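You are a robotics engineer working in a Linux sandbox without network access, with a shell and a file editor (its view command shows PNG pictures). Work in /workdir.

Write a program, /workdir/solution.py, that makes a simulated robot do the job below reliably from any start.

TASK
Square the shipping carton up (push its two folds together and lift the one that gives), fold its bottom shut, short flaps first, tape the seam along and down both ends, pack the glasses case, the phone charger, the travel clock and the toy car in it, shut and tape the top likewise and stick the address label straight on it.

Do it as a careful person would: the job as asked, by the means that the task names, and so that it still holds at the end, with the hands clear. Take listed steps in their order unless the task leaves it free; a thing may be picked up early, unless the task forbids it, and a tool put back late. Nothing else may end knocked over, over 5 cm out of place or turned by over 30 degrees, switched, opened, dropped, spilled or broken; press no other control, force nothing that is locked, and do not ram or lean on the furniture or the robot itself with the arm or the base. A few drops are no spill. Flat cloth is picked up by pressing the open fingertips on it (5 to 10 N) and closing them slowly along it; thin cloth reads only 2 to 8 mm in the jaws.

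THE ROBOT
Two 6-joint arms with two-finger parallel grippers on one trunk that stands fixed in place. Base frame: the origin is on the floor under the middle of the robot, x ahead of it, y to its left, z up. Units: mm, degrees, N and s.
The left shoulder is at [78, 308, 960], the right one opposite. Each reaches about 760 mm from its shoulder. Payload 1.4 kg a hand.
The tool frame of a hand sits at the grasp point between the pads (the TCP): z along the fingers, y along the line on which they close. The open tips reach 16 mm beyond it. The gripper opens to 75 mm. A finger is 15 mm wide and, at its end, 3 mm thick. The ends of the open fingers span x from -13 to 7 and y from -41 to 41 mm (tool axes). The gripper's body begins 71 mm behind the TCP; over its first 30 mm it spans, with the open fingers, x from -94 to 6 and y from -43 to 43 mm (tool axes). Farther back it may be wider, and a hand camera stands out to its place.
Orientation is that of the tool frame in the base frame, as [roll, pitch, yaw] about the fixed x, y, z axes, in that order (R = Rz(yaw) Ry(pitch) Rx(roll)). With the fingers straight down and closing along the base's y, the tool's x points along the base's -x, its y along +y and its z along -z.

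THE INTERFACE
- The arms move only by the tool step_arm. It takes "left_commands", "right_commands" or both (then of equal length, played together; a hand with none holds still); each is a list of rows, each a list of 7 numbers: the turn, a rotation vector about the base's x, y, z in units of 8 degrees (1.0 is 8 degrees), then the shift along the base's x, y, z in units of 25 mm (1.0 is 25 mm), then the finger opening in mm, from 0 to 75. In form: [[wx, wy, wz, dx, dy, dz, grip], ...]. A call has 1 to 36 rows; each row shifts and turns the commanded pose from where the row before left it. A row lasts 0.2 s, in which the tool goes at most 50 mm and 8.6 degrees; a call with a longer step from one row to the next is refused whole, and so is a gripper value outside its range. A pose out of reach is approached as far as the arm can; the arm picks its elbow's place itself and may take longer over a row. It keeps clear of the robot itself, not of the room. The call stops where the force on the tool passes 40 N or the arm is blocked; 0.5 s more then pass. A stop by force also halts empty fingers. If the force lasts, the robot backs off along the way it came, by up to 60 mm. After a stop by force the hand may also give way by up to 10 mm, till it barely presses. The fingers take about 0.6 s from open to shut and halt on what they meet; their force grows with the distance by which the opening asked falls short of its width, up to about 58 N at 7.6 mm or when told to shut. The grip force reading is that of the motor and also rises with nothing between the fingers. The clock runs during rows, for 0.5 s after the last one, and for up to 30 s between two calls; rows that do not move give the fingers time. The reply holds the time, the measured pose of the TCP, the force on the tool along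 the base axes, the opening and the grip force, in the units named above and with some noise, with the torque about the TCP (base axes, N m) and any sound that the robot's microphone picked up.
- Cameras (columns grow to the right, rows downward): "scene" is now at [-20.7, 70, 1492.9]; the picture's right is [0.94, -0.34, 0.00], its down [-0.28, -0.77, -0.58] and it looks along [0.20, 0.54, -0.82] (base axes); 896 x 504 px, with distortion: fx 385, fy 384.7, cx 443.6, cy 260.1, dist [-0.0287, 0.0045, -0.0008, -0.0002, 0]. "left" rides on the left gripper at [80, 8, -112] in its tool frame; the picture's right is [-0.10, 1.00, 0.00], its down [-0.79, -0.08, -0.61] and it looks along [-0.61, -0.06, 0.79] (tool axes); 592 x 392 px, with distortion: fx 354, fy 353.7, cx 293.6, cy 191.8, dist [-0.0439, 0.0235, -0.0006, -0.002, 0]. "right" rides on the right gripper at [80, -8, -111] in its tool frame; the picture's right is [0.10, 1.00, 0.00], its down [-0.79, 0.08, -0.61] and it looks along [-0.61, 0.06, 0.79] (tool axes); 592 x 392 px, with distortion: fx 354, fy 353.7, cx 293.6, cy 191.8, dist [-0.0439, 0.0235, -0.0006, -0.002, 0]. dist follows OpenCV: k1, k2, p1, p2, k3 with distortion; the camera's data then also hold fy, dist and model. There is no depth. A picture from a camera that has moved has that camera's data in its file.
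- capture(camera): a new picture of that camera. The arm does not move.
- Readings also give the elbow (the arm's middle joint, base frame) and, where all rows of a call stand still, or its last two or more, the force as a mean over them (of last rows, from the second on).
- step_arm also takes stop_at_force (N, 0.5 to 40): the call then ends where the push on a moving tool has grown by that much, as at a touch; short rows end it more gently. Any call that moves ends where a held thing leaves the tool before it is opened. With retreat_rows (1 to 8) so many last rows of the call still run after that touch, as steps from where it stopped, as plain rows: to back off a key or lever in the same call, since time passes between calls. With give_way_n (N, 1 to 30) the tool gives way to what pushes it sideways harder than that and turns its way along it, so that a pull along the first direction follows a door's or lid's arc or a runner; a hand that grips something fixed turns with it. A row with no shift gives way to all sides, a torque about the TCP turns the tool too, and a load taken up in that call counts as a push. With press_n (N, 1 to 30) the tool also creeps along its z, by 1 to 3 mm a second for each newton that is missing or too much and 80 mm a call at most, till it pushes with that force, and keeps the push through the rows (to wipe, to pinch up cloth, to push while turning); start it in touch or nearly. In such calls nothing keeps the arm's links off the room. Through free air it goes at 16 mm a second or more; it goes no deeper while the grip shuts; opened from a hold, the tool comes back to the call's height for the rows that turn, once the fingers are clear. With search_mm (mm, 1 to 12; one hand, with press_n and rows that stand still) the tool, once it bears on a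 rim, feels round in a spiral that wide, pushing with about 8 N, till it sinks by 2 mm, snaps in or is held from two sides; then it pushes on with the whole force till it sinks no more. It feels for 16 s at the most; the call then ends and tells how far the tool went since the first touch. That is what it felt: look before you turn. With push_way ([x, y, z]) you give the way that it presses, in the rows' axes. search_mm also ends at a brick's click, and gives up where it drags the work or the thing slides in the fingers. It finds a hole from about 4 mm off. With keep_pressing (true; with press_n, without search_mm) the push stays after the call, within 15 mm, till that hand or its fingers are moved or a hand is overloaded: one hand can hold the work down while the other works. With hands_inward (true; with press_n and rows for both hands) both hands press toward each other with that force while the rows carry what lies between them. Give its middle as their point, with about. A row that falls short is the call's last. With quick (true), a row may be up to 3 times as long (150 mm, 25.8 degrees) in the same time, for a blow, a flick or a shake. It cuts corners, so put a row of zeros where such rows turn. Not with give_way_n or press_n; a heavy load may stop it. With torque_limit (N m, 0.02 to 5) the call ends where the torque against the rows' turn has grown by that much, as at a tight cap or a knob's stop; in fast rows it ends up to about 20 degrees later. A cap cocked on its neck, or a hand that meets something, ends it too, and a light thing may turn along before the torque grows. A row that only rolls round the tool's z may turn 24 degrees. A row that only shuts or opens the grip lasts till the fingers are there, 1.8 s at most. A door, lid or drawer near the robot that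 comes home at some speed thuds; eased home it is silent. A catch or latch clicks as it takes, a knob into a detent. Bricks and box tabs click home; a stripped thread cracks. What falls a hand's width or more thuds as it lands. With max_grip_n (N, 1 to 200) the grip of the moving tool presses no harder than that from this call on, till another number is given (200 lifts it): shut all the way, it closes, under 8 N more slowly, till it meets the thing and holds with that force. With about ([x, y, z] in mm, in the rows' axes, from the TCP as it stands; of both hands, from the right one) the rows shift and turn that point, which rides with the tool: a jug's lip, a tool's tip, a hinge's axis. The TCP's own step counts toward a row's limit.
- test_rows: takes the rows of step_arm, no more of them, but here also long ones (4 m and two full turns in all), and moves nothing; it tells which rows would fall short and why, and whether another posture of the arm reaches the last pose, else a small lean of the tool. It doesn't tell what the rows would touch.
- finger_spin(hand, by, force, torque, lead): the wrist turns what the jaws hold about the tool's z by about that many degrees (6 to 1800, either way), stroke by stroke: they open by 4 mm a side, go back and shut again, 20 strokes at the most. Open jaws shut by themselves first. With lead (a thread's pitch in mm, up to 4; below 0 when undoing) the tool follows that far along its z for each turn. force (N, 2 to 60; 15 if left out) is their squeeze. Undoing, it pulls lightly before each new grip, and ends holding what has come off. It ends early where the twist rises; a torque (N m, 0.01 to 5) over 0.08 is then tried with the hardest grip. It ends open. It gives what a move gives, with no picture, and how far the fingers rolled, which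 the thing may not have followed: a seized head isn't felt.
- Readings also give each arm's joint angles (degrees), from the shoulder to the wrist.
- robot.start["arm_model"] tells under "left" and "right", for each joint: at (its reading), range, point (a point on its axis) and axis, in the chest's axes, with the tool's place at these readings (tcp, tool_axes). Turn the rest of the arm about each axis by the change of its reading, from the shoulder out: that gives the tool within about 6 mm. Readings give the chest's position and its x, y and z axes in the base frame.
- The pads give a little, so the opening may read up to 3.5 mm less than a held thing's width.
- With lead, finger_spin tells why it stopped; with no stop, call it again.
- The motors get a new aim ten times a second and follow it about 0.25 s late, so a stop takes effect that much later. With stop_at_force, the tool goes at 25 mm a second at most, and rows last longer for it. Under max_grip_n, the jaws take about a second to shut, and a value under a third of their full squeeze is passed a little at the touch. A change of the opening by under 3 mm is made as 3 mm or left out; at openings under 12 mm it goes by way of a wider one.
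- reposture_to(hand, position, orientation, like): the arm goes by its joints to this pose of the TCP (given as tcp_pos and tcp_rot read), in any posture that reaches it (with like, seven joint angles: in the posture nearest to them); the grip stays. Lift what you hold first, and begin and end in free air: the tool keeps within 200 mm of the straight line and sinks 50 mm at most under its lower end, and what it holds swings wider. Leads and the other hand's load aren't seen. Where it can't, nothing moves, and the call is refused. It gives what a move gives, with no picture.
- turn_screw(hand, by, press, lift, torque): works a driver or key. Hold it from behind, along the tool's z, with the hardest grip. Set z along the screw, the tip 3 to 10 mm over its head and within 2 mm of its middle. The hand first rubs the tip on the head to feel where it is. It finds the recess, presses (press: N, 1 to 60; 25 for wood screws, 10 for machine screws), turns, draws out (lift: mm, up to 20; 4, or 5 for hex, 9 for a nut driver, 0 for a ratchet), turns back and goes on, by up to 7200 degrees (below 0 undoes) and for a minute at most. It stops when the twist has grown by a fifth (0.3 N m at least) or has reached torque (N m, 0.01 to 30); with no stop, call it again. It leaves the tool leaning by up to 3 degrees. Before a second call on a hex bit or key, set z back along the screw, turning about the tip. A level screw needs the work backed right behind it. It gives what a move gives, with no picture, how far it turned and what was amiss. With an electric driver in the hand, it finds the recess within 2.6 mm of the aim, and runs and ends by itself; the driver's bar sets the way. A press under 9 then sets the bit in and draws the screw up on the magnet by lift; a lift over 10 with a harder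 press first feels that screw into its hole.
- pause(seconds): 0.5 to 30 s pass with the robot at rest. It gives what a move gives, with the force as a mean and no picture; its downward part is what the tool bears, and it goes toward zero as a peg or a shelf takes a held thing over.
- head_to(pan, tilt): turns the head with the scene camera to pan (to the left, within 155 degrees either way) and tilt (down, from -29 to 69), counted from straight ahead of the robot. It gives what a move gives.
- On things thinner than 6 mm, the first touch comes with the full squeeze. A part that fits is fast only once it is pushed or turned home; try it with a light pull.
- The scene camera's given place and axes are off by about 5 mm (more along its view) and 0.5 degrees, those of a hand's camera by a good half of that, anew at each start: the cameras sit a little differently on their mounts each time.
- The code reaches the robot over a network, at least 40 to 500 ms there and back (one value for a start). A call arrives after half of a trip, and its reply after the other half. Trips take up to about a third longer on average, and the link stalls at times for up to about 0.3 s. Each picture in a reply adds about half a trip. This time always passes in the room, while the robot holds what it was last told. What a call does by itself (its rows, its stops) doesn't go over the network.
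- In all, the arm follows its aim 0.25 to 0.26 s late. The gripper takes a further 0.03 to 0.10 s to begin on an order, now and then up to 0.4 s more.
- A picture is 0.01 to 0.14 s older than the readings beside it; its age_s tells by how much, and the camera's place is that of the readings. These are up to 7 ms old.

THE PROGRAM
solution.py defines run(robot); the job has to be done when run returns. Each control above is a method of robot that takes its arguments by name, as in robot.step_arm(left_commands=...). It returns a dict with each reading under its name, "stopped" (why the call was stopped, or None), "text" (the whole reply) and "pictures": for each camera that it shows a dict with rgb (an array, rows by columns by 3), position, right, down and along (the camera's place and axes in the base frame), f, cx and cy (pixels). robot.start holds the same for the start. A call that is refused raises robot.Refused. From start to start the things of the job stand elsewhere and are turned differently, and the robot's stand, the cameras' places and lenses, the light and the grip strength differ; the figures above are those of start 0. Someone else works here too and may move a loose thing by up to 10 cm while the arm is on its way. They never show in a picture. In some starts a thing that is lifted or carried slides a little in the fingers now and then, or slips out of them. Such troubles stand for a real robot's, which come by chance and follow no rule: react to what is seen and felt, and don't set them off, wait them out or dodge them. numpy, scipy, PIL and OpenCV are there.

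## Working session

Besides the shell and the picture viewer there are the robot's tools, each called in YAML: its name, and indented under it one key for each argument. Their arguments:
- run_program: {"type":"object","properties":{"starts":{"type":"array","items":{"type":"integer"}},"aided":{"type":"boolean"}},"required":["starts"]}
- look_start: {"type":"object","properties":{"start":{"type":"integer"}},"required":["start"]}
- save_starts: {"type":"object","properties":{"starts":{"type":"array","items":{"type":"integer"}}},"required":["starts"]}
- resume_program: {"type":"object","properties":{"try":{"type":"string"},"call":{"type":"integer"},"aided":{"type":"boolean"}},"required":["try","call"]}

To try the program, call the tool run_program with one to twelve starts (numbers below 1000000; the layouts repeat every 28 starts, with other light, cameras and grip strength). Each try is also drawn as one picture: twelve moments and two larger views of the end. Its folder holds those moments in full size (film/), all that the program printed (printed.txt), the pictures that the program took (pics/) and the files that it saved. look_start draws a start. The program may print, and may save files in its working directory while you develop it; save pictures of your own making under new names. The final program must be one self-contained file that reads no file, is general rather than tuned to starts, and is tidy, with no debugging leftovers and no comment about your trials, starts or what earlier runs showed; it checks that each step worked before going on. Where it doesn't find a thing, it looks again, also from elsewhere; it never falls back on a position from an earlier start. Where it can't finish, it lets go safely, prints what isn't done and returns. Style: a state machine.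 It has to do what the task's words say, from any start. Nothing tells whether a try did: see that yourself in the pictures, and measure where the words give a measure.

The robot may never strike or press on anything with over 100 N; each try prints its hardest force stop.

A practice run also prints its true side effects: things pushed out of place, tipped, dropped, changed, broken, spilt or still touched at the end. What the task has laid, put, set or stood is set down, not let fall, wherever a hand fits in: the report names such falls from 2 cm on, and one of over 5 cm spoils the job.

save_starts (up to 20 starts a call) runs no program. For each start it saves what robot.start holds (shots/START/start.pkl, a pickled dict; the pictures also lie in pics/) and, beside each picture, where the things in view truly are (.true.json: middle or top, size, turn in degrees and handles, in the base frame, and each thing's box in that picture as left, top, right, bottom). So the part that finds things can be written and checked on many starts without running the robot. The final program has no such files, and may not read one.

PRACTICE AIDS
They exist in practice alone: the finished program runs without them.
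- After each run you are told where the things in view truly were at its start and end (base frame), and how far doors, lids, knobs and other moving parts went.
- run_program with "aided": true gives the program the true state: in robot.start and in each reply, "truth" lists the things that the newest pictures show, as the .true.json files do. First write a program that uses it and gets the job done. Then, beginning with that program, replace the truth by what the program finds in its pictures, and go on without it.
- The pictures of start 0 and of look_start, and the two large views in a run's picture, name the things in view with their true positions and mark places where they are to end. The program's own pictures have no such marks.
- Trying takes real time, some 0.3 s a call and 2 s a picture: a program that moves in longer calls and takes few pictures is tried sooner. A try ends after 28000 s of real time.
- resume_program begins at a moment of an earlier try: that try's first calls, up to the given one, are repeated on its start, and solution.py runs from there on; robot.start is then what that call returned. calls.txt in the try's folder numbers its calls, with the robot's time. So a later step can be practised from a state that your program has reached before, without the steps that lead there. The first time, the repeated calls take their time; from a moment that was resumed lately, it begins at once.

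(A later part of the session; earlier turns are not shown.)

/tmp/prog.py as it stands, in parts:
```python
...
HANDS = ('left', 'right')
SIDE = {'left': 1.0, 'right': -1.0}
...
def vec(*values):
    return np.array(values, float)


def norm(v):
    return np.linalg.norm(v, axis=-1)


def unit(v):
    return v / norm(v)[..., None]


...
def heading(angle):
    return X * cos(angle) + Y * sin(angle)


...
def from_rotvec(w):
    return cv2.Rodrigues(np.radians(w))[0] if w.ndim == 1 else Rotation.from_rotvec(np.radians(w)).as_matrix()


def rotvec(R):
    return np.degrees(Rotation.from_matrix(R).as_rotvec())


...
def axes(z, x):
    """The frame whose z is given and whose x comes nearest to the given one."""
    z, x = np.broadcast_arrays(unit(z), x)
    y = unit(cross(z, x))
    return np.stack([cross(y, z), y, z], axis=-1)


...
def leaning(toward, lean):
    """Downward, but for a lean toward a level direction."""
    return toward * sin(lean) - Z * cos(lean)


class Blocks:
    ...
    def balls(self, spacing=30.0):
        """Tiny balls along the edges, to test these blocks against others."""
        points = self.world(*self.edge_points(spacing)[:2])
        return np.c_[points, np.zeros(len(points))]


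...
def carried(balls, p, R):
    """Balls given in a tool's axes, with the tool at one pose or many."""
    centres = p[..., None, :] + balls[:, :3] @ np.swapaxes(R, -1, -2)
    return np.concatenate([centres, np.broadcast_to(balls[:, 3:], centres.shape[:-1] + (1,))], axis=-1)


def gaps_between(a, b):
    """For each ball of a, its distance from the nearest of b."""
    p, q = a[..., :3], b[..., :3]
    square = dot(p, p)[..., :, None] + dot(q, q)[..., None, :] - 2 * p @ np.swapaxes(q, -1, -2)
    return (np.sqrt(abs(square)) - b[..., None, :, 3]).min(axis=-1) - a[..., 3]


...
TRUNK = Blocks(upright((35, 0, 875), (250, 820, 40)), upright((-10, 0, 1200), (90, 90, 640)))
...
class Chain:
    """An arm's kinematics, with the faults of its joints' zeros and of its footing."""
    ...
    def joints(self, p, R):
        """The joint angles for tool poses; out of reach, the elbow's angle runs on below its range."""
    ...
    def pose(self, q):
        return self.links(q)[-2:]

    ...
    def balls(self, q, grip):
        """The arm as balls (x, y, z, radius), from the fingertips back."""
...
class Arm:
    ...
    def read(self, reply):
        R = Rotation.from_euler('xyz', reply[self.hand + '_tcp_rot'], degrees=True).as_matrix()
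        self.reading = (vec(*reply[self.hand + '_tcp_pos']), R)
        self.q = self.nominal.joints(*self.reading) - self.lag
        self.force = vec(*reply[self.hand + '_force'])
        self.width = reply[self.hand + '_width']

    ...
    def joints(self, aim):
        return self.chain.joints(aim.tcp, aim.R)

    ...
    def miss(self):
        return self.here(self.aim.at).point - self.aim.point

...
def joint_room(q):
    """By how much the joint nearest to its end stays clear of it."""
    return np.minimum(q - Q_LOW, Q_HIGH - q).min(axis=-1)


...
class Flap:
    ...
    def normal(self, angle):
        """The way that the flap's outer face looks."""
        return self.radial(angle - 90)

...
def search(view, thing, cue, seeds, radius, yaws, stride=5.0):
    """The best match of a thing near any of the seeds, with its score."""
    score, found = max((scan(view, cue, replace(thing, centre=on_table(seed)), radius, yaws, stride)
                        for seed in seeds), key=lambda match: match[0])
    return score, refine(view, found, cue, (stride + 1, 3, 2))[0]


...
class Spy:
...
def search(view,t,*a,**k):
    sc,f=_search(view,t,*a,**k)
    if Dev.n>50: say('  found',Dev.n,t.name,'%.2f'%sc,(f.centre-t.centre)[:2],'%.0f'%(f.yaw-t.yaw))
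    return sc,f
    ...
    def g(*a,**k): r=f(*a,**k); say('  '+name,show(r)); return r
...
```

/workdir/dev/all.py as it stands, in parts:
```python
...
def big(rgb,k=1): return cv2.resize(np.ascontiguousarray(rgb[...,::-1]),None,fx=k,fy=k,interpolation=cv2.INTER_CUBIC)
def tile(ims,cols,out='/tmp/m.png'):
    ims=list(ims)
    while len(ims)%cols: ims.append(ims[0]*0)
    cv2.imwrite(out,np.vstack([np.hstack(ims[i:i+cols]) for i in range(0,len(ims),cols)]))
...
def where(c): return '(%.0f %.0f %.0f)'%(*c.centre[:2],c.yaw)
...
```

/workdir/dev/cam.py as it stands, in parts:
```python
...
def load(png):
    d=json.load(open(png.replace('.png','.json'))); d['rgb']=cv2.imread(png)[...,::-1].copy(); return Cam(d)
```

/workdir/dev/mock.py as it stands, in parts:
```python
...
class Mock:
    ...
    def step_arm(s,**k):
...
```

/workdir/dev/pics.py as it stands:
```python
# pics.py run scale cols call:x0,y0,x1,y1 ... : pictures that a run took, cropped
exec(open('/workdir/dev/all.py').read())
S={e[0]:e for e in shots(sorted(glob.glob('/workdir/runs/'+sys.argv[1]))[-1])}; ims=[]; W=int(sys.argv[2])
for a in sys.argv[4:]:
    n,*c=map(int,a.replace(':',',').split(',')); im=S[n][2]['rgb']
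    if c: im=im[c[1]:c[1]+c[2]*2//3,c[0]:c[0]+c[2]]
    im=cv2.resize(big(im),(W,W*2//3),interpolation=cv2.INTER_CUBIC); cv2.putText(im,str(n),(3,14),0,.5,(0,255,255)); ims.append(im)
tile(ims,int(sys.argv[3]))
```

```bash
cd /workdir && cat > dev/probe_make.py <<'E'
# probes for the robot's own collision check
exec(open('/workdir/dev/all.py').read())
rng=np.random.default_rng(1); C={h:Chain(h) for h in HANDS}
R0=axes(-Z,X); R0=Rotation.from_euler('xyz',[180,0,180],degrees=True).as_matrix()
home={h:(vec(380,SIDE[h]*250,950),R0) for h in HANDS}
def line(a,b,n):
    s=np.arange(1,n+1)[:,None]/n; return a[0]+(b[0]-a[0])*s, from_rotvec(rotvec(b[1]@a[1].T)*s)@a[1]
def gaps(P,G):
    Q={h:C[h].joints(*P[h]) for h in HANDS}; B={h:C[h].balls(Q[h],G[h]) for h in HANDS}
    return np.minimum(*[joint_room(Q[h]) for h in HANDS]),np.minimum(*[TRUNK.gaps(B[h]).min(-1) for h in HANDS]),gaps_between(B['left'],B['right']).min(-1)
def rows(a,P,g):
    out=[]
    for p,R in zip(*P): out.append([float(v) for v in (*rotvec(R@a[1].T)/8,*(p-a[0])/25,g)]); a=(p,R)
    return out
def rand(h,c,sp,lean=75):
    return c+rng.uniform(-1,1,3)*sp, axes(leaning(heading(rng.uniform(0,360)),rng.uniform(0,lean)),heading(rng.uniform(0,360)))
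out=[]; t=time.time(); cnt=[0,0]
while len(out)<2000:
    kind=int(cnt[1]<cnt[0]*1.5); G={h:float(rng.choice([0,75])) for h in HANDS}; base=dict(home); movers=HANDS if kind else [rng.choice(HANDS)]
    c=vec(rng.uniform(380,560),rng.uniform(-150,250),rng.uniform(800,950))
    for h in movers:
        for _ in range(50):
            base[h]=rand(h,c+Y*SIDE[h]*60,vec(90,90,70)) if kind else rand(h,vec(300,SIDE[h]*150,800),vec(110,330,60))
            if joint_room(C[h].joints(*base[h]))>5: break
    if min(np.array(gaps(base,G))-(3,25,25))<0 or gaps(base,G)[1+kind]>55: continue
    if min(g.min()-m for g,m in zip(gaps({h:line(home[h],base[h],14) for h in HANDS},G),(2,22,22)))<0: continue
    for _ in range(12):
        end=dict(base)
        for h in movers: end[h]=(base[h][0]+unit(rng.normal(size=3))*(40 if kind else 65),from_rotvec(rng.normal(size=3)*3)@base[h][1])
        P={h:line(base[h],end[h],35) for h in HANDS}; g=gaps(P,G)
        if g[0].min()>1 and g[1+kind].min()<-14 and g[2-kind].min()>22:
            out.append(dict(kind=kind,G=G,Q={h:C[h].joints(*P[h]) for h in HANDS},rows={h+'_commands':rows(home[h],line(home[h],base[h],1),G[h])+rows(base[h],P[h],G[h]) for h in HANDS})); cnt[kind]+=1; break
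pickle.dump(out,open('/workdir/runs/probes.pkl','wb')); print(cnt,time.time()-t)
E
timeout 550 python3 dev/probe_make.py
cat > solution.py <<'E'
import pickle
def run(robot):
    for h,s in (('left',1),('right',-1)):
        r=robot.reposture_to(hand=h,position=[380,s*250,950],orientation=[180,0,180])
    out=[]
    for p in pickle.load(open('/workdir/runs/probes.pkl','rb')):
        try: out.append(robot.test_rows(**p['rows'])['text'])
        except Exception as e: out.append('REFUSED '+str(e))
    pickle.dump(out,open('answers.pkl','wb'))
E
```

```text
[800, 1200] 269.56700801849365
```

run_program:
  starts: [27]

```text
start 27: the program ran to its end; ended at 500 s after 2002 calls; force stops 0; side effects: none; picture: runs/075_start27/film.png
truly, at the start (base frame, mm): shipping carton middle [448.0, 25.0, 742.0], turned -88.0 degrees; glasses case middle [306.0, -433.0, 762.0], turned 170.0 degrees; shipping carton inside top [404.0, 24.0, 818.0], turned -88.0 degrees; phone charger middle [401.0, -361.0, 758.0], turned 164.0 degrees; travel clock middle [328.0, -342.0, 772.0], turned 173.0 degrees; toy car middle [252.0, -325.0, 763.0], turned 171.0 degrees; address label middle [514.0, -417.0, 815.0], turned -96.0 degrees; lost property tray middle [316.0, -388.0, 747.0], turned 168.0 degrees; shipping carton left bottom flap middle [362.0, 58.0, 748.0], turned to 0.0 degrees (shut 90.0, open 0.0); shipping carton front bottom flap middle [359.0, 22.0, 742.0], turned to 0.0 degrees (shut 90.0, open 0.0); shipping carton back bottom flap middle [364.0, -127.0, 751.0], turned to 0.0 degrees (shut 90.0, open 0.0); shipping carton right bottom flap middle [369.0, -162.0, 744.0], turned to -0.0 degrees (shut 90.0, open 0.0); shipping carton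 left wall middle [447.0, 60.0, 748.0], turned to 2.0 degrees (shut 90.0, open 0.0); shipping carton right wall middle [453.0, -160.0, 744.0], turned to 2.0 degrees (shut 90.0, open 0.0); label feeder middle [540.0, -420.0, 777.0], turned -96.0 degrees; shipping carton back wall middle [452.0, -125.0, 751.0], turned to 178.0 degrees (shut 90.0, open 0.0)
truly, at the end (base frame, mm): shipping carton middle [448.0, 25.0, 742.0], turned -88.0 degrees; glasses case middle [306.0, -433.0, 762.0], turned 170.0 degrees; shipping carton inside top [404.0, 24.0, 818.0], turned -88.0 degrees; phone charger middle [401.0, -361.0, 758.0], turned 164.0 degrees; travel clock middle [328.0, -342.0, 772.0], turned 173.0 degrees; toy car middle [252.0, -325.0, 763.0], turned 171.0 degrees; address label middle [514.0, -417.0, 815.0], turned -96.0 degrees; shipping carton right bottom flap middle [369.0, -162.0, 744.0], turned to -0.0 degrees (shut 90.0, open 0.0); shipping carton back bottom flap middle [364.0, -127.0, 751.0], turned to 0.0 degrees (shut 90.0, open 0.0); shipping carton right wall middle [453.0, -160.0, 744.0], turned to 2.0 degrees (shut 90.0, open 0.0); shipping carton back wall middle [452.0, -125.0, 751.0], turned to 178.0 degrees (shut 90.0, open 0.0); lost property tray middle [316.0, -388.0, 747.0], turned 168.0 degrees; red tape gun middle [549.0, 262.0, 769.0], turned -29.0 degrees; shipping carton left bottom flap middle [362.0, 58.0, 748.0], turned to 0.0 degrees (shut 90.0, open 0.0); shipping carton left wall middle [447.0, 60.0, 748.0], turned to 2.0 degrees (shut 90.0, open 0.0); shipping carton back top flap middle [541.0, -122.0, 751.0], turned to 0.0 degrees (shut 90.0, open 0.0)
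truly, parts that move: shipping carton left bottom flap turns from 90 (shut) to 0 (open) degrees: 0 at the start, 0 to 0 on the way, 0 at the end; shipping carton front bottom flap turns from 90 (shut) to 0 (open) degrees: 0 at the start, 0 to 0 on the way, 0 at the end; shipping carton back bottom flap turns from 90 (shut) to 0 (open) degrees: 0 at the start, 0 to 0 on the way, 0 at the end; shipping carton right bottom flap turns from 90 (shut) to 0 (open) degrees: -0 at the start, -0 to -0 on the way, -0 at the end; shipping carton left wall turns from 90 (shut) to 0 (open) degrees: 2 at the start, 2 to 2 on the way, 2 at the end; shipping carton right wall turns from 90 (shut) to 0 (open) degrees: 2 at the start, 2 to 2 on the way, 2 at the end; shipping carton back wall turns from 90 (shut) to 0 (open) degrees: 178 at the start, 178 to 178 on the way, 178 at the end; shipping carton right top flap turns from 90 (shut) to 0 (open) degrees: -0 at the start, -0 to -0 on the way, -0 at the end
```

```bash
cd /workdir && cat > /tmp/a.py <<'E'
import pickle,re,collections
A=pickle.load(open('/workdir/runs/075_start27/answers.pkl','rb'))
for a in A[:4]: print(a[:700].replace('\n',' | ')); print()
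print(collections.Counter(tuple(sorted(set(re.findall(r'would meet [a-z\' ]+|joint \d|REFUSED',a)))) for a in A))
E
python3 /tmp/a.py
```

```text
right hand would fall short: row 8, 9, 10, 11, 12, 13, 14, 15, 16, 17, 18, 19, 20, 21, 22, 23, 24, 25, 26, 27, 28, 29, 30, 31, 32, 33, 34, 35, 36 (row 8: the arm would meet the robot's body; short by 4.0 mm and 0.0 degrees; no clear posture reaches the last pose from here; it does with the tool turned by [-12.0, 8.0, 0.0] degrees about the base axes)

every row is in reach

every row is in reach

every row is in reach

Counter({(): 1428, ("would meet the robot's body",): 547, ('would meet the other arm',): 25})
```

```bash
cd /workdir && cat > dev/probe_fit.py <<'E'
exec(open('/workdir/dev/all.py').read())
import re
C={h:Chain(h) for h in HANDS}
def load(pf,af,kind):
    D=[]
    for p,a in zip(pickle.load(open(pf,'rb')),pickle.load(open(af,'rb'))):
        if p['kind']!=kind: continue
        m=re.search(r'\(row (\d+): the arm would meet [a-z\' ]+; short by ([\d.]+)',a)
        D.append((p,int(m[1])-2 if m else None,float(m[2]) if m else 0))
    return D
if __name__=='__main__':
    R={}; miss={}
    for p,k,short in load('/workdir/runs/probes.pkl','/workdir/runs/075_start27/answers.pkl',0):
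        if k is not None and k<0: continue
        kk=-1 if k is None else max(0,round(k-short/1.86))
        B=np.vstack([C[h].balls(p['Q'][h][kk],p['G'][h]) for h in HANDS]); g=TRUNK.gaps(B); i=g.argmin()
        (miss if k is None else R).setdefault(i%41,[]).append((g[i],*B[i,:3]))
    for i in sorted({*R,*miss}): print(i,len(R.get(i,[])),np.percentile(np.array(R[i])[:,0],[0,10,50,90,100]) if i in R else '','never',len(miss.get(i,[])))
E
python3 dev/probe_fit.py
```

```text
1 2 [11.4 12.9 18.6 24.4 25.9] never 0
2 2 [3.8 4.2 6.  7.8 8.2] never 0
3 2 [25.6 26.7 31.3 35.9 37. ] never 0
4 2 [ 7.4  8.7 14.1 19.4 20.7] never 0
5 6 [ 2.2  5.8 16.3 30.5 34.3] never 0
6 4 [ 6.1  7.1 10.3 15.2 16.8] never 0
7 5 [ 5.   7.2 13.1 20.3 24.8] never 0
8 15 [-3.   0.   7.6 22.8 31.9] never 0
9 9 [-7.1 -2.5  9.5 26.1 28.5] never 0
10 8 [-6.8 -4.4  2.9 19.5 25.4] never 0
11 15 [-4.7 -2.7  9.4 26.1 33.5] never 0
12 27 [-17.  -15.1   2.   12.3  25.4] never 7
13 9 [-14.3 -12.3  -1.2  19.9  23. ] never 0
14 13 [-2.6  0.  13.  23.4 23.9] never 0
15 26 [-17.  -16.4   1.9  17.3  21.2] never 7
16 24 [ 7.7 12.6 23.2 31.1 36. ] never 0
17 1 [35.1 35.1 35.1 35.1 35.1] never 0
18 4 [18.3 19.4 25.1 38.3 42.5] never 0
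19 4 [-2.4  0.4 11.6 20.3 22. ] never 0
20 6 [12.7 13.8 16.6 27.4 34.9] never 0
22 66 [-3.6  5.  17.7 28.  35.9] never 0
23 1 [-10.4 -10.4 -10.4 -10.4 -10.4] never 0
24 32 [-22.3 -14.8  -0.9  26.1  36.8] never 5
25 85 [-20.  -14.1   3.4  18.5  29.7] never 83
26 18 [-25.  -18.4  -5.8   6.6  21.8] never 11
27 85 [-20.  -13.1   2.8  23.   42.5] never 115
30 23 [-22.4 -19.5  -2.5   7.   24.3] never 10
31 1 [7.7 7.7 7.7 7.7 7.7] never 0
32 14 [-25.5 -24.   -9.7   0.7  24.6] never 15
33 2 [5.3 5.6 6.8 8.  8.3] never 0
```

```bash
cd /workdir && cat > /tmp/a.py <<'E'
__name__='x'
exec(open('/workdir/dev/probe_fit.py').read())
im=np.full((900,1300,3),255,np.uint8)
for p,k,short in load('/workdir/runs/probes.pkl','/workdir/runs/075_start27/answers.pkl',0):
    if k is not None and k<0: continue
    kk=-1 if k is None else max(0,round(k-short/1.86))
    B=np.vstack([C[h].balls(p['Q'][h][kk],p['G'][h]) for h in HANDS]); g=TRUNK.gaps(B); i=g.argmin(); b=B[i]
    col=(0,0,255) if k is not None else (0,160,0)
    cv2.putText(im,str(i%41),(int(650+b[1]*1.3),int(200-g[i]*4)),0,.3,col)
    cv2.putText(im,str(i%41),(int(650+(b[2]-875)*8),int(680-g[i]*4)),0,.3,col)
cv2.line(im,(0,200),(1300,200),0); cv2.line(im,(0,680),(1300,680),0); cv2.line(im,(650,0),(650,900),0)
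cv2.imwrite('/tmp/m.png',im)
E
sed -i "s/^if __name__=='__main__':/if sys.argv[0].endswith('probe_fit.py'):/" dev/probe_fit.py; sed -i 1d /tmp/a.py; python3 /tmp/a.py
```

```text
(no output)
```

View /tmp/m.png

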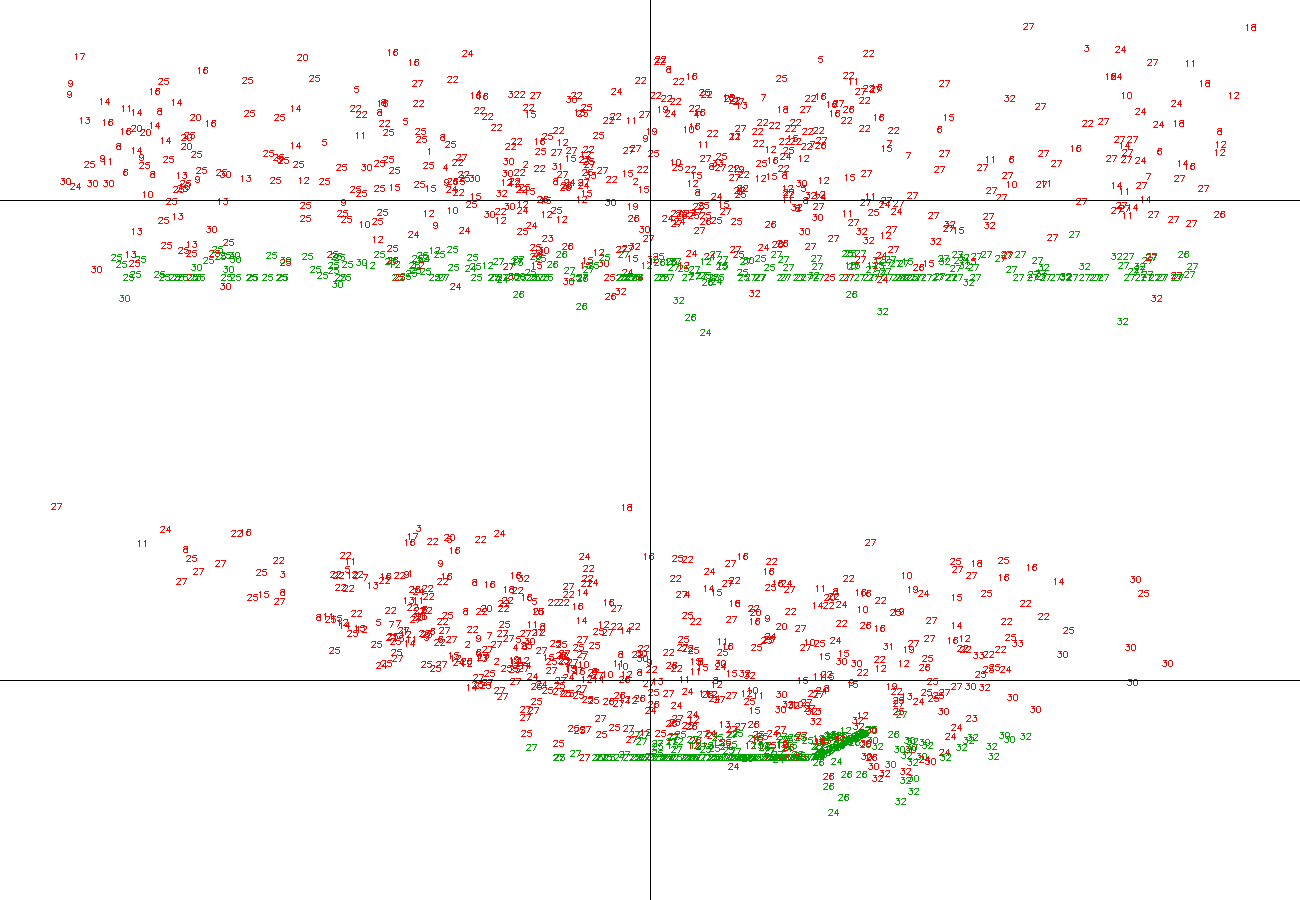

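```bash
cd /workdir && cat > /tmp/a.py <<'E'
exec(open('/workdir/dev/probe_fit.py').read())
from scipy.optimize import least_squares
BB=[];hit=[]
for p,k,short in load('/workdir/runs/probes.pkl','/workdir/runs/075_start27/answers.pkl',0):
    if k is not None and k<1: continue
    kk=-1 if k is None else max(0,round(k-short/1.86))
    B=[C[h].balls(p['Q'][h][kk],p['G'][h]) for h in HANDS]; BB.append(min(B,key=lambda b:TRUNK.gaps(b).min())); hit.append(k is not None)
BB=np.array(BB); hit=np.array(hit); print(len(BB),hit.sum())
def sd(B,xf,zt,zb,yw):
    d=np.stack([B[...,0]-xf,abs(B[...,1])-yw,np.maximum(B[...,2]-zt,zb-B[...,2])],-1)
    return norm(np.maximum(d,0))+np.minimum(d.max(-1),0)-B[...,3]
G=np.r_[np.repeat(range(8),2),8,8,8,9,9,9,10,10,10,11,12,13,14,14,15,16,17,18,18,18,18,18,18]
def res(x):
    g=(sd(BB,*x[:4])-x[4:][G]).min(1); return np.r_[np.where(hit,g,np.minimum(g,0)),x[4:]*.3]
for z in (850,800,700):
    r=least_squares(res,np.r_[150,890,z,410,np.zeros(19)],loss='soft_l1',f_scale=4); print(r.x,r.cost,np.percentile(r.fun[:len(hit)][hit],[1,10,50,90,99]),np.percentile(r.fun[:len(hit)][~hit],[1,10,50]))
E
python3 /tmp/a.py
```

```text
761 508
[196.9 887.3 800.1 450.4 -28.  -29.1 -30.  -30.6 -30.1 -29.1 -30.4 -30.7 -13.8 -12.1 -22.1 -36.4 -39.9 -34.2 -24.3 -32.5  -7.6 -30.7 -16.2] 8368.379732540576 [-14.2  -6.6   0.3  11.6  22.5] [-14.1  -4.4   0. ]
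[196.4 887.2 782.4 450.8 -30.3 -30.3 -32.9 -30.  -29.8 -29.2 -30.5 -30.5 -13.7 -12.3 -23.3 -36.1 -39.4 -33.6 -25.9 -31.9  -6.6 -31.3 -19.8] 8279.892070289308 [-14.3  -6.4  -0.1  11.6  22.5] [-14.1  -4.1   0. ]
[196.4 887.3 754.5 451.1 -30.8 -30.6 -33.5 -30.6 -30.2 -29.5 -30.7 -31.  -14.2 -12.7 -23.8 -30.6 -39.  -34.2 -27.3 -32.4  -7.4 -31.4 -15.8] 8394.606507385375 [-17.   -6.2   0.1  11.8  22.9] [-13.6  -3.9   0. ]
```

```bash
cd /workdir && cat > /tmp/a.py <<'E'
exec(open('/workdir/dev/probe_fit.py').read())
ims=[np.full((420,430,3),255,np.uint8) for _ in range(6)]
for p,k,short in load('/workdir/runs/probes.pkl','/workdir/runs/075_start27/answers.pkl',0):
    if k is not None and k<1: continue
    kk=-1 if k is None else max(0,round(k-short/1.86))
    B=[C[h].balls(p['Q'][h][kk],p['G'][h]) for h in HANDS]; B=min(B,key=lambda b:TRUNK.gaps(b).min())
    for im,I in zip(ims,([0,1],[19+1],[22,24],[25],[27],[30,32])):
        for i in I:
            if abs(B[i,1])<380: cv2.circle(im,(int((B[i,0]-120)*3),int((960-B[i,2])*2)),1,(0,0,255) if k is not None else (0,160,0),-1)
for im in ims: cv2.rectangle(im,(0,130),(120,210),0); cv2.rectangle(im,(0,0),(429,419),0)
tile(ims,3)
E
python3 /tmp/a.py
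```

```text
(no output)
```

View /tmp/m.png

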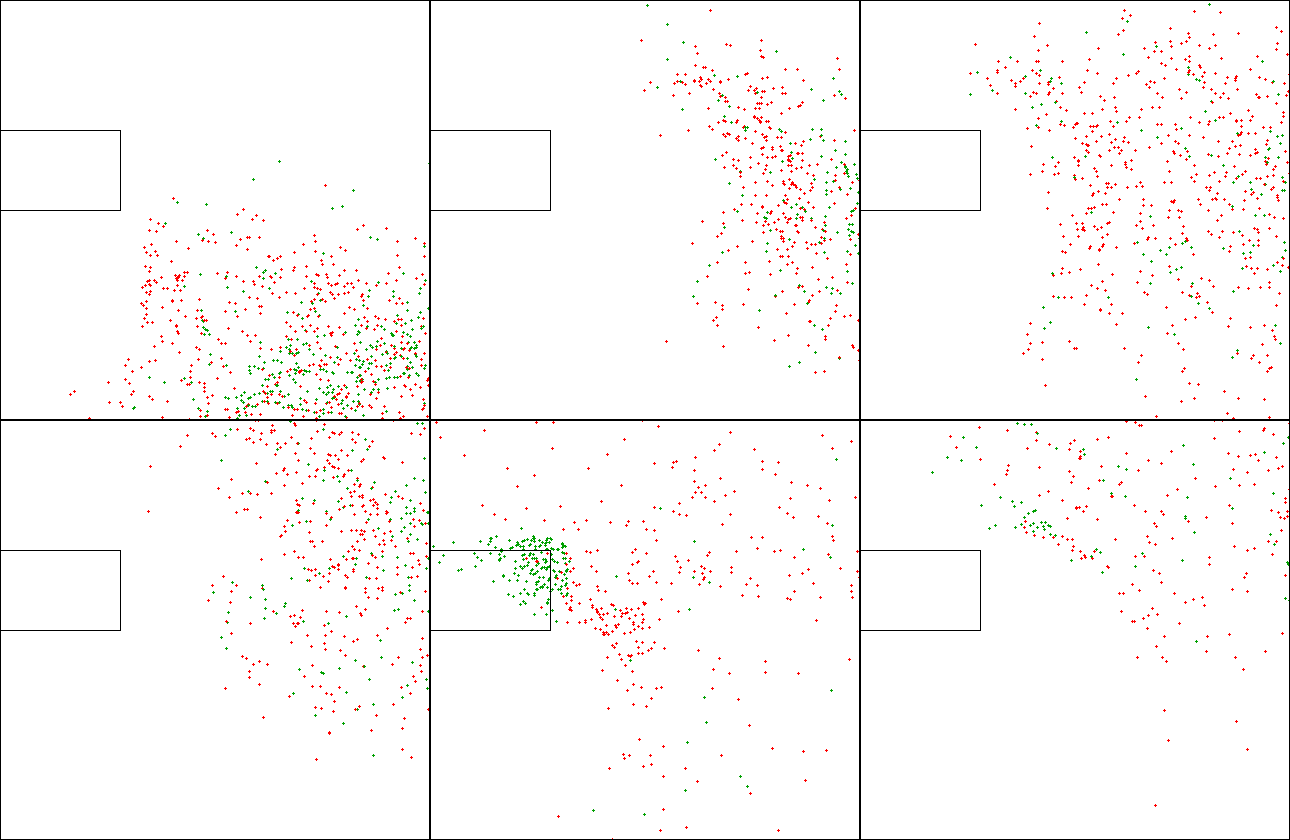

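```bash
cd /workdir && cat > /tmp/a.py <<'E'
exec(open('/workdir/dev/probe_fit.py').read())
from scipy.optimize import least_squares
BB=[];hit=[]
for p,k,short in load('/workdir/runs/probes.pkl','/workdir/runs/075_start27/answers.pkl',0):
    if k is not None and k<1: continue
    kk=-1 if k is None else max(0,round(k-short/1.86))
    B=[C[h].balls(p['Q'][h][kk],p['G'][h]) for h in HANDS]; BB.append(min(B,key=lambda b:TRUNK.gaps(b).min())); hit.append(k is not None)
BB=np.array(BB); hit=np.array(hit); pickle.dump((BB,hit),open('/tmp/bb.pkl','wb'))
def sd(B,xf,zt,zb,yw):
    d=np.stack([B[...,0]-xf,abs(B[...,1])-yw,np.maximum(B[...,2]-zt,zb-B[...,2])],-1)
    return norm(np.maximum(d,0))+np.minimum(d.max(-1),0)-B[...,3]
G=np.r_[np.repeat(range(8),2),8,8,8,9,9,9,10,10,10,11,12,13,14,14,15,16,17,18,18,18,18,18,18]
def res(x):
    g=(sd(BB,*x[:4])-x[4:][G]).min(1); return np.r_[np.where(hit,g,np.minimum(g,0)),x[4:]*.3]
for zt in (840,860):
    r=least_squares(res,np.r_[163,zt,790,440,np.zeros(19)],loss='soft_l1',f_scale=4); print(r.x,r.cost,np.percentile(r.fun[:len(hit)][hit],[1,10,50,90,99]),np.percentile(r.fun[:len(hit)][~hit],[1,10,50]))
x=r.x; g=sd(BB,*x[:4])-x[4:][G]; I=G[g.argmin(1)]
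for i in range(19):
    m=hit&(I==i)
    if m.sum()>3: print(i,m.sum(),np.percentile(g.min(1)[m],[0,10,50,90,100]))
E
python3 /tmp/a.py; python3 dev/pics.py 074_start17 900 1 3
```

```text
[196.6 887.4 782.1 451.6 -30.6 -30.6 -33.4 -30.4 -30.2 -29.3 -30.7 -30.8 -14.3 -12.7 -23.6 -30.9 -39.5 -33.9 -24.2 -32.6  -7.6 -31.6 -20.3] 8281.195613378151 [-14.2  -6.3   0.1  11.7  22.5] [-13.9  -4.3   0. ]
[190.1 881.4 788.7 445.6 -24.  -24.  -26.7 -24.1 -23.7 -22.9 -24.6 -24.4  -7.4  -6.5 -16.  -24.2 -32.9 -27.5 -18.7 -25.9  -0.6 -24.6 -11. ] 8327.446832984135 [-14.1  -6.2   0.   12.   22.8] [-14.3  -4.2   0. ]
0 24 [-3.7 -2.5 -1.1 20.4 27.8]
1 11 [-4.4 -2.1 -0.5  5.7  7.6]
3 22 [-4.4 -3.8 -0.6 17.5 22.8]
4 15 [-5.  -3.4 -1.4 22.5 22.6]
5 33 [-5.8 -4.6 -0.1  5.7 26.1]
6 19 [-4.6 -3.9 -1.  14.9 21.7]
7 46 [-8.6 -4.1 -0.3  7.7 20. ]
8 85 [-20.  -11.4   2.1  11.8  42.3]
9 38 [-17.4  -9.3   0.7  13.2  18.8]
10 52 [-12.6  -8.6   0.6  11.2  16. ]
12 24 [-7.6 -4.8 -0.3  4.3  6.1]
13 107 [-15.   -7.    1.4  10.7  21.5]
17 24 [-8.7 -6.1  0.8  4.   8. ]
```

View /workdir/runs/074_start14/film.png

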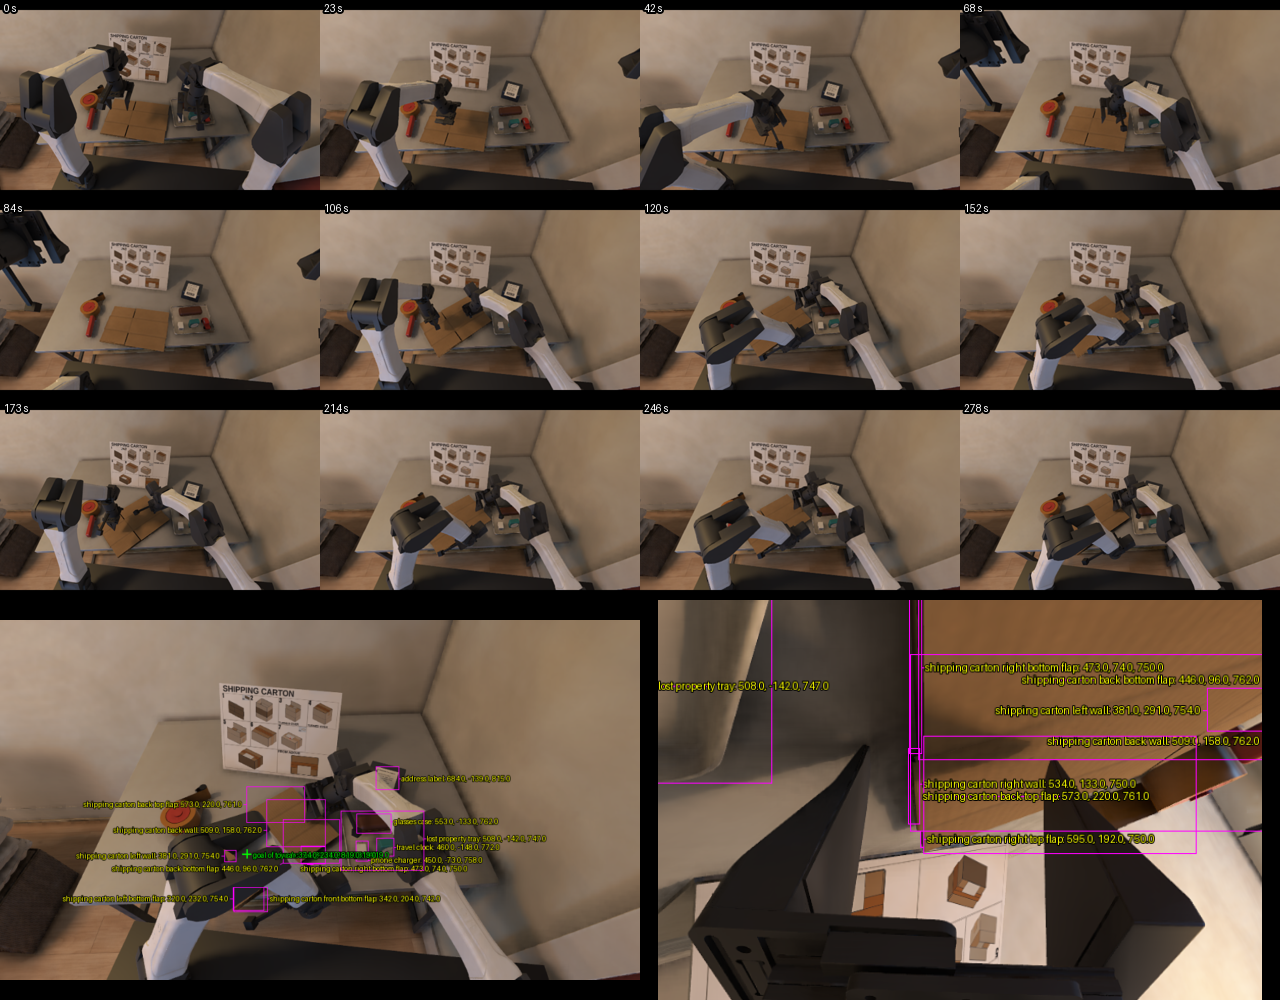

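```bash
cd /workdir && sed -i "s/p\['G'\]\[h\]/75/" /tmp/a.py && python3 /tmp/a.py && cat > /tmp/b.py <<'E'
exec(open('/workdir/dev/probe_fit.py').read())
from scipy.optimize import least_squares
P=[];RR=[];hit=[];BB=[]
for p,k,short in load('/workdir/runs/probes.pkl','/workdir/runs/075_start27/answers.pkl',0):
    if k is not None and k<1: continue
    kk=-1 if k is None else max(0,round(k-short/1.86))
    h=min(HANDS,key=lambda h:TRUNK.gaps(C[h].balls(p['Q'][h][kk],75)).min()); a,R=C[h].pose(p['Q'][h][kk]); P.append(a); RR.append(R); hit.append(k is not None); BB.append(C[h].balls(p['Q'][h][kk],75))
P,RR,hit,BB=map(np.array,(P,RR,hit,BB))
def sd(B,xf,zt,zb,yw):
    d=np.stack([B[...,0]-xf,abs(B[...,1])-yw,np.maximum(B[...,2]-zt,zb-B[...,2])],-1)
    return norm(np.maximum(d,0))+np.minimum(d.max(-1),0)-B[...,3]
b0=np.array([(-12,26,-88,19),(-76,26,-88,19),(-44,5,-125,32),(-44,5,-170,36),(80,5,-112,20)],float).ravel()
def gg(x):
    b=x[7:].reshape(-1,4); b=np.vstack([b,b*(1,-1,1,1)])
    return np.c_[sd(carried(b,P,RR),*x[:4]),sd(BB[:,:16],*x[:4]).min(1),sd(BB[:,30],*x[:4])-x[4],sd(BB[:,31],*x[:4])-x[5],sd(BB[:,32:37],*x[:4]).min(1)-x[6]]
def res(x):
    g=gg(x).min(1); return np.r_[np.where(hit,g,np.minimum(g,0)),x[4:7]*.2,(x[7:]-b0)*.1]
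rng=np.random.default_rng(0)
r=min((least_squares(res,np.r_[166,rng.uniform(845,880),790,425,0,0,0,b0+rng.normal(0,6,len(b0))],loss='soft_l1',f_scale=3,max_nfev=60) for _ in range(8)),key=lambda r:r.cost)
print(r.x[:7],r.x[7:].reshape(-1,4),r.cost,np.percentile(r.fun[:len(hit)][hit],[1,10,50,90,99]),np.percentile(r.fun[:len(hit)][~hit],[1,10,50]),np.bincount(gg(r.x).argmin(1)[hit]),sep='\n')
E
python3 /tmp/b.py
```

```text
[168.2 854.3 792.2 435.1  -3.6  -5.7  -4.4  -3.2  -2.   -0.   -2.7  -2.2  -5.3  -3.1  -8.3  -3.9  -6.5  -4.1   1.7   0.    0.    4.6   0. ] 2262.0479342919843 [-8.7 -3.8  0.   3.8  9.8] [-6.2  0.   0. ]
[167.8 854.  791.5 434.5  -3.2  -2.5  -5.5  -2.8  -1.6   0.4  -2.3  -1.8  -4.8  -2.6  -8.1  -3.4  -6.1  -3.7   1.9  -0.    0.    5.    0. ] 2260.293922683098 [-8.7 -3.6  0.   3.8  9.8] [-6.3  0.   0. ]
0 34 [-2.5 -1.9 -0.1  2.   5.5]
1 20 [-3.7 -3.1 -0.5  3.5  6.4]
2 6 [-3.1 -2.9 -1.   4.7  5.9]
3 31 [-5.3 -2.7  0.   3.   4.5]
4 28 [-5.9 -3.3  0.1  3.6  5.2]
5 94 [-4.5 -3.1  0.1  3.1 55. ]
6 19 [-4.9 -4.  -0.4  3.3  4.5]
7 108 [-4.6 -2.3  0.   2.2  6.9]
12 31 [-4.6 -1.8  0.   1.9  3.4]
13 105 [-11.4  -6.4   0.7   7.9  11.4]
17 22 [-4.6 -3.6  0.4  3.   4.9]
[164.8 856.6 795.3 431.3  -0.    0.    5.3]
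[[  -3.8   47.8  -58.4   16.7]
 [ -84.    20.2  -83.5   13.8]
 [ -49.1   -0.  -120.1   32.3]
 [ -44.4   -1.1 -173.4   29.4]
 [  88.     6.7 -120.5   11.8]]
1376.8134946326547
[-7.4 -2.6  0.1  3.   7.4]
[-3.  0.  0.]
[ 37   4   3  12  53  53   1   3  16  49 253   0   0  24]
```

```bash
cd /workdir
cat > dev/probe_make2.py <<'E'
exec(open('/workdir/dev/probe_make.py').read().split('out=[]; t=')[0])
out=[]; t=time.time()
while len(out)<600 and time.time()-t<400:
    G={h:float(rng.choice([0,75])) for h in HANDS}; c=vec(rng.uniform(340,440),rng.uniform(60,160),rng.uniform(950,1000)); L=rand('left',c,vec(1,1,1),60)
    st=dict(home,left=L)
    if min(g.min()-m for g,m in zip(gaps({h:line(home[h],st[h],14) for h in HANDS},{h:75 for h in HANDS}),(5,40,50)))<0: continue
    n=0
    for _ in range(1500):
        base=dict(st,right=rand('right',c+vec(-30,-70,40),vec(130,130,120)))
        if joint_room(C['right'].joints(*base['right']))<3: continue
        if not 20<gaps(base,G)[2]<50: continue
        if min(g.min()-m for g,m in zip(gaps({h:line(st[h],base[h],14) for h in HANDS},G),(2,15,18)))<0: continue
        for _ in range(8):
            end=dict(base,right=(base['right'][0]+unit(rng.normal(size=3)+Y*.5)*65,base['right'][1]))
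            P={h:line(base[h],end[h],35) for h in HANDS}; g=gaps(P,G)
            if g[0].min()>1 and g[2].min()<-18 and g[1].min()>15:
                out.append(dict(kind=1,G=G,L=None if n else (list(L[0]),list(Rotation.from_matrix(L[1]).as_euler('xyz',degrees=True))),Q={h:C[h].joints(*P[h]) for h in HANDS},rows={'right_commands':rows(home['right'],line(home['right'],base['right'],1),G['right'])+rows(base['right'],P['right'],G['right'])})); n+=1; break
        if n==25: break
pickle.dump(out,open('/workdir/runs/probes2.pkl','wb')); print(len(out),time.time()-t)
E
timeout 550 python3 dev/probe_make2.py
cat > solution.py <<'E'
import pickle
def run(robot):
    f=open('log.txt','w')
    def show(tag,r):
        print(tag,r['time_s'],r['left_tcp_pos'],r['left_force'],r['right_tcp_pos'],r['right_force'],r['stopped'],[l for l in r['text'].split('\n') if 'reach' in l or 'command' in l],file=f,flush=True); return r
    def home():
        for h,s in (('right',-1),('left',1)): r=robot.reposture_to(hand=h,position=[380,s*250,950],orientation=[180,0,180])
        return r
    r=home(); out=[]; Q=[]; like=r['left_joint angles']
    try:
        for p in pickle.load(open('/workdir/runs/probes2.pkl','rb')):
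            if p['L']:
                robot.reposture_to(hand='left',position=[380,250,950],orientation=[180,0,180],like=like)
                robot.reposture_to(hand='left',position=[float(v) for v in p['L'][0]],orientation=[float(v) for v in p['L'][1]],like=like)
                r=robot.step_arm(**{h+'_commands':[[0,0,0,0,0,0,p['G'][h]]]*4 for h in p['G']})
            out.append(robot.test_rows(**p['rows'])['text']); Q.append((r['left_tcp_pos'],r['left_tcp_rot']))
    except Exception as e: print(str(e)[:100])
    pickle.dump(out,open('answers.pkl','wb')); pickle.dump(Q,open('left.pkl','wb'))
    try:
        show('home',home())
        row=lambda x,y,z:[0,0,0,x/25,y/25,z/25,0]
        show('over',robot.step_arm(left_commands=[row(0,-15,-17)]*10,right_commands=[row(0,12,-17)]*10))
        show('press',robot.step_arm(left_commands=[row(0,0,-5)]*7,right_commands=[row(0,0,-5)]*7))
        show('up',robot.step_arm(right_commands=[row(0,0,15)]*6))
        show('out and back',robot.step_arm(right_commands=[row(0,20,0)]*9+[row(0,-20,0)]*9))
        show('still',robot.step_arm(left_commands=[row(0,0,0)]*3,right_commands=[row(0,0,0)]*3))
        show('out',robot.step_arm(right_commands=[row(0,20,0)]*9))
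        show('still',robot.step_arm(left_commands=[row(0,0,0)]*3,right_commands=[row(0,0,0)]*3))
        show('back',robot.step_arm(right_commands=[row(0,-20,0)]*5))
        show('press',robot.step_arm(right_commands=[row(0,0,-15)]*6))
        show('up,out,back,press',robot.step_arm(right_commands=[row(0,0,15)]*6+[row(0,20,0)]*7+[row(0,-20,0)]*7+[row(0,0,-15)]*6))
        r=show('still',robot.step_arm(left_commands=[row(0,0,0)]*3,right_commands=[row(0,0,0)]*3))
        for h in ('left','right'): r=show('resync',robot.reposture_to(hand=h,position=r[h+'_tcp_pos'],orientation=r[h+'_tcp_rot'],like=r[h+'_joint angles']))
        show('up',robot.step_arm(left_commands=[row(0,0,10)]*10,right_commands=[row(0,0,10)]*10))
    except Exception as e: print(str(e)[:200])
E
```

```text
607 53.11080861091614
```

run_program:
  starts: [27]

```text
start 27: the program ran to its end; ended at 394 s after 761 calls; force stops 0; side effects: lp carton left bottom is still touched; picture: runs/076_start27/film.png
truly, at the start (base frame, mm): shipping carton middle [448.0, 25.0, 742.0], turned -88.0 degrees; glasses case middle [306.0, -433.0, 762.0], turned 170.0 degrees; shipping carton inside top [404.0, 24.0, 818.0], turned -88.0 degrees; phone charger middle [401.0, -361.0, 758.0], turned 164.0 degrees; travel clock middle [328.0, -342.0, 772.0], turned 173.0 degrees; toy car middle [252.0, -325.0, 763.0], turned 171.0 degrees; address label middle [514.0, -417.0, 815.0], turned -96.0 degrees; lost property tray middle [316.0, -388.0, 747.0], turned 168.0 degrees; shipping carton left bottom flap middle [362.0, 58.0, 748.0], turned to 0.0 degrees (shut 90.0, open 0.0); shipping carton front bottom flap middle [359.0, 22.0, 742.0], turned to 0.0 degrees (shut 90.0,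 open 0.0); shipping carton back bottom flap middle [364.0, -127.0, 751.0], turned to 0.0 degrees (shut 90.0, open 0.0); shipping carton right bottom flap middle [369.0, -162.0, 744.0], turned to -0.0 degrees (shut 90.0, open 0.0); shipping carton left wall middle [447.0, 60.0, 748.0], turned to 2.0 degrees (shut 90.0, open 0.0); shipping carton right wall middle [453.0, -160.0, 744.0], turned to 2.0 degrees (shut 90.0, open 0.0); label feeder middle [540.0, -420.0, 777.0], turned -96.0 degrees; shipping carton back wall middle [452.0, -125.0, 751.0], turned to 178.0 degrees (shut 90.0, open 0.0)
truly, at the end (base frame, mm): shipping carton middle [448.0, 25.0, 742.0], turned -88.0 degrees; glasses case middle [306.0, -433.0, 762.0], turned 170.0 degrees; shipping carton inside top [404.0, 24.0, 818.0], turned -88.0 degrees; phone charger middle [401.0, -361.0, 758.0], turned 164.0 degrees; toy car middle [252.0, -325.0, 763.0], turned 171.0 degrees; address label middle [514.0, -417.0, 815.0], turned -96.0 degrees; shipping carton left bottom flap middle [362.0, 58.0, 748.0], turned to 0.3 degrees (shut 90.0, open 0.0); shipping carton left wall middle [447.0, 60.0, 748.0], turned to 2.0 degrees (shut 90.0, open 0.0); shipping carton front bottom flap middle [359.0, 22.0, 742.0], turned to -0.0 degrees (shut 90.0, open 0.0); shipping carton back bottom flap middle [364.0, -127.0, 751.0], turned to 0.5 degrees (shut 90.0, open 0.0); shipping carton left top flap middle [532.0, 62.0, 748.0], turned to 0.0 degrees (shut 90.0, open 0.0); shipping carton back wall middle [452.0, -125.0, 751.0], turned to 178.0 degrees (shut 90.0, open 0.0); shipping carton front top flap middle [537.0, 27.0, 742.0], turned to 0.0 degrees (shut 90.0, open 0.0); shipping carton back top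 flap middle [541.0, -122.0, 751.0], turned to 0.0 degrees (shut 90.0, open 0.0); red tape gun middle [549.0, 262.0, 769.0], turned -29.0 degrees; lost property tray middle [316.0, -388.0, 747.0], turned 168.0 degrees
truly, parts that move: shipping carton left bottom flap turns from 90 (shut) to 0 (open) degrees: 0 at the start, 0 to 0.3 on the way, 0.3 at the end; shipping carton front bottom flap turns from 90 (shut) to 0 (open) degrees: 0 at the start, 0 to 0 on the way, -0 at the end; shipping carton back bottom flap turns from 90 (shut) to 0 (open) degrees: 0 at the start, 0 to 0.5 on the way, 0.5 at the end; shipping carton right bottom flap turns from 90 (shut) to 0 (open) degrees: -0 at the start, -0.1 to -0 on the way, -0.1 at the end; shipping carton left wall turns from 90 (shut) to 0 (open) degrees: 2 at the start, 2 to 2 on the way, 2 at the end; shipping carton right wall turns from 90 (shut) to 0 (open) degrees: 2 at the start, 2 to 2 on the way, 2 at the end; shipping carton back wall turns from 90 (shut) to 0 (open) degrees: 178 at the start, 178 to 178 on the way, 178 at the end; shipping carton right top flap turns from 90 (shut) to 0 (open) degrees: -0 at the start, -0 to -0 on the way, -0 at the end
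it found no way there; nothing moved
```

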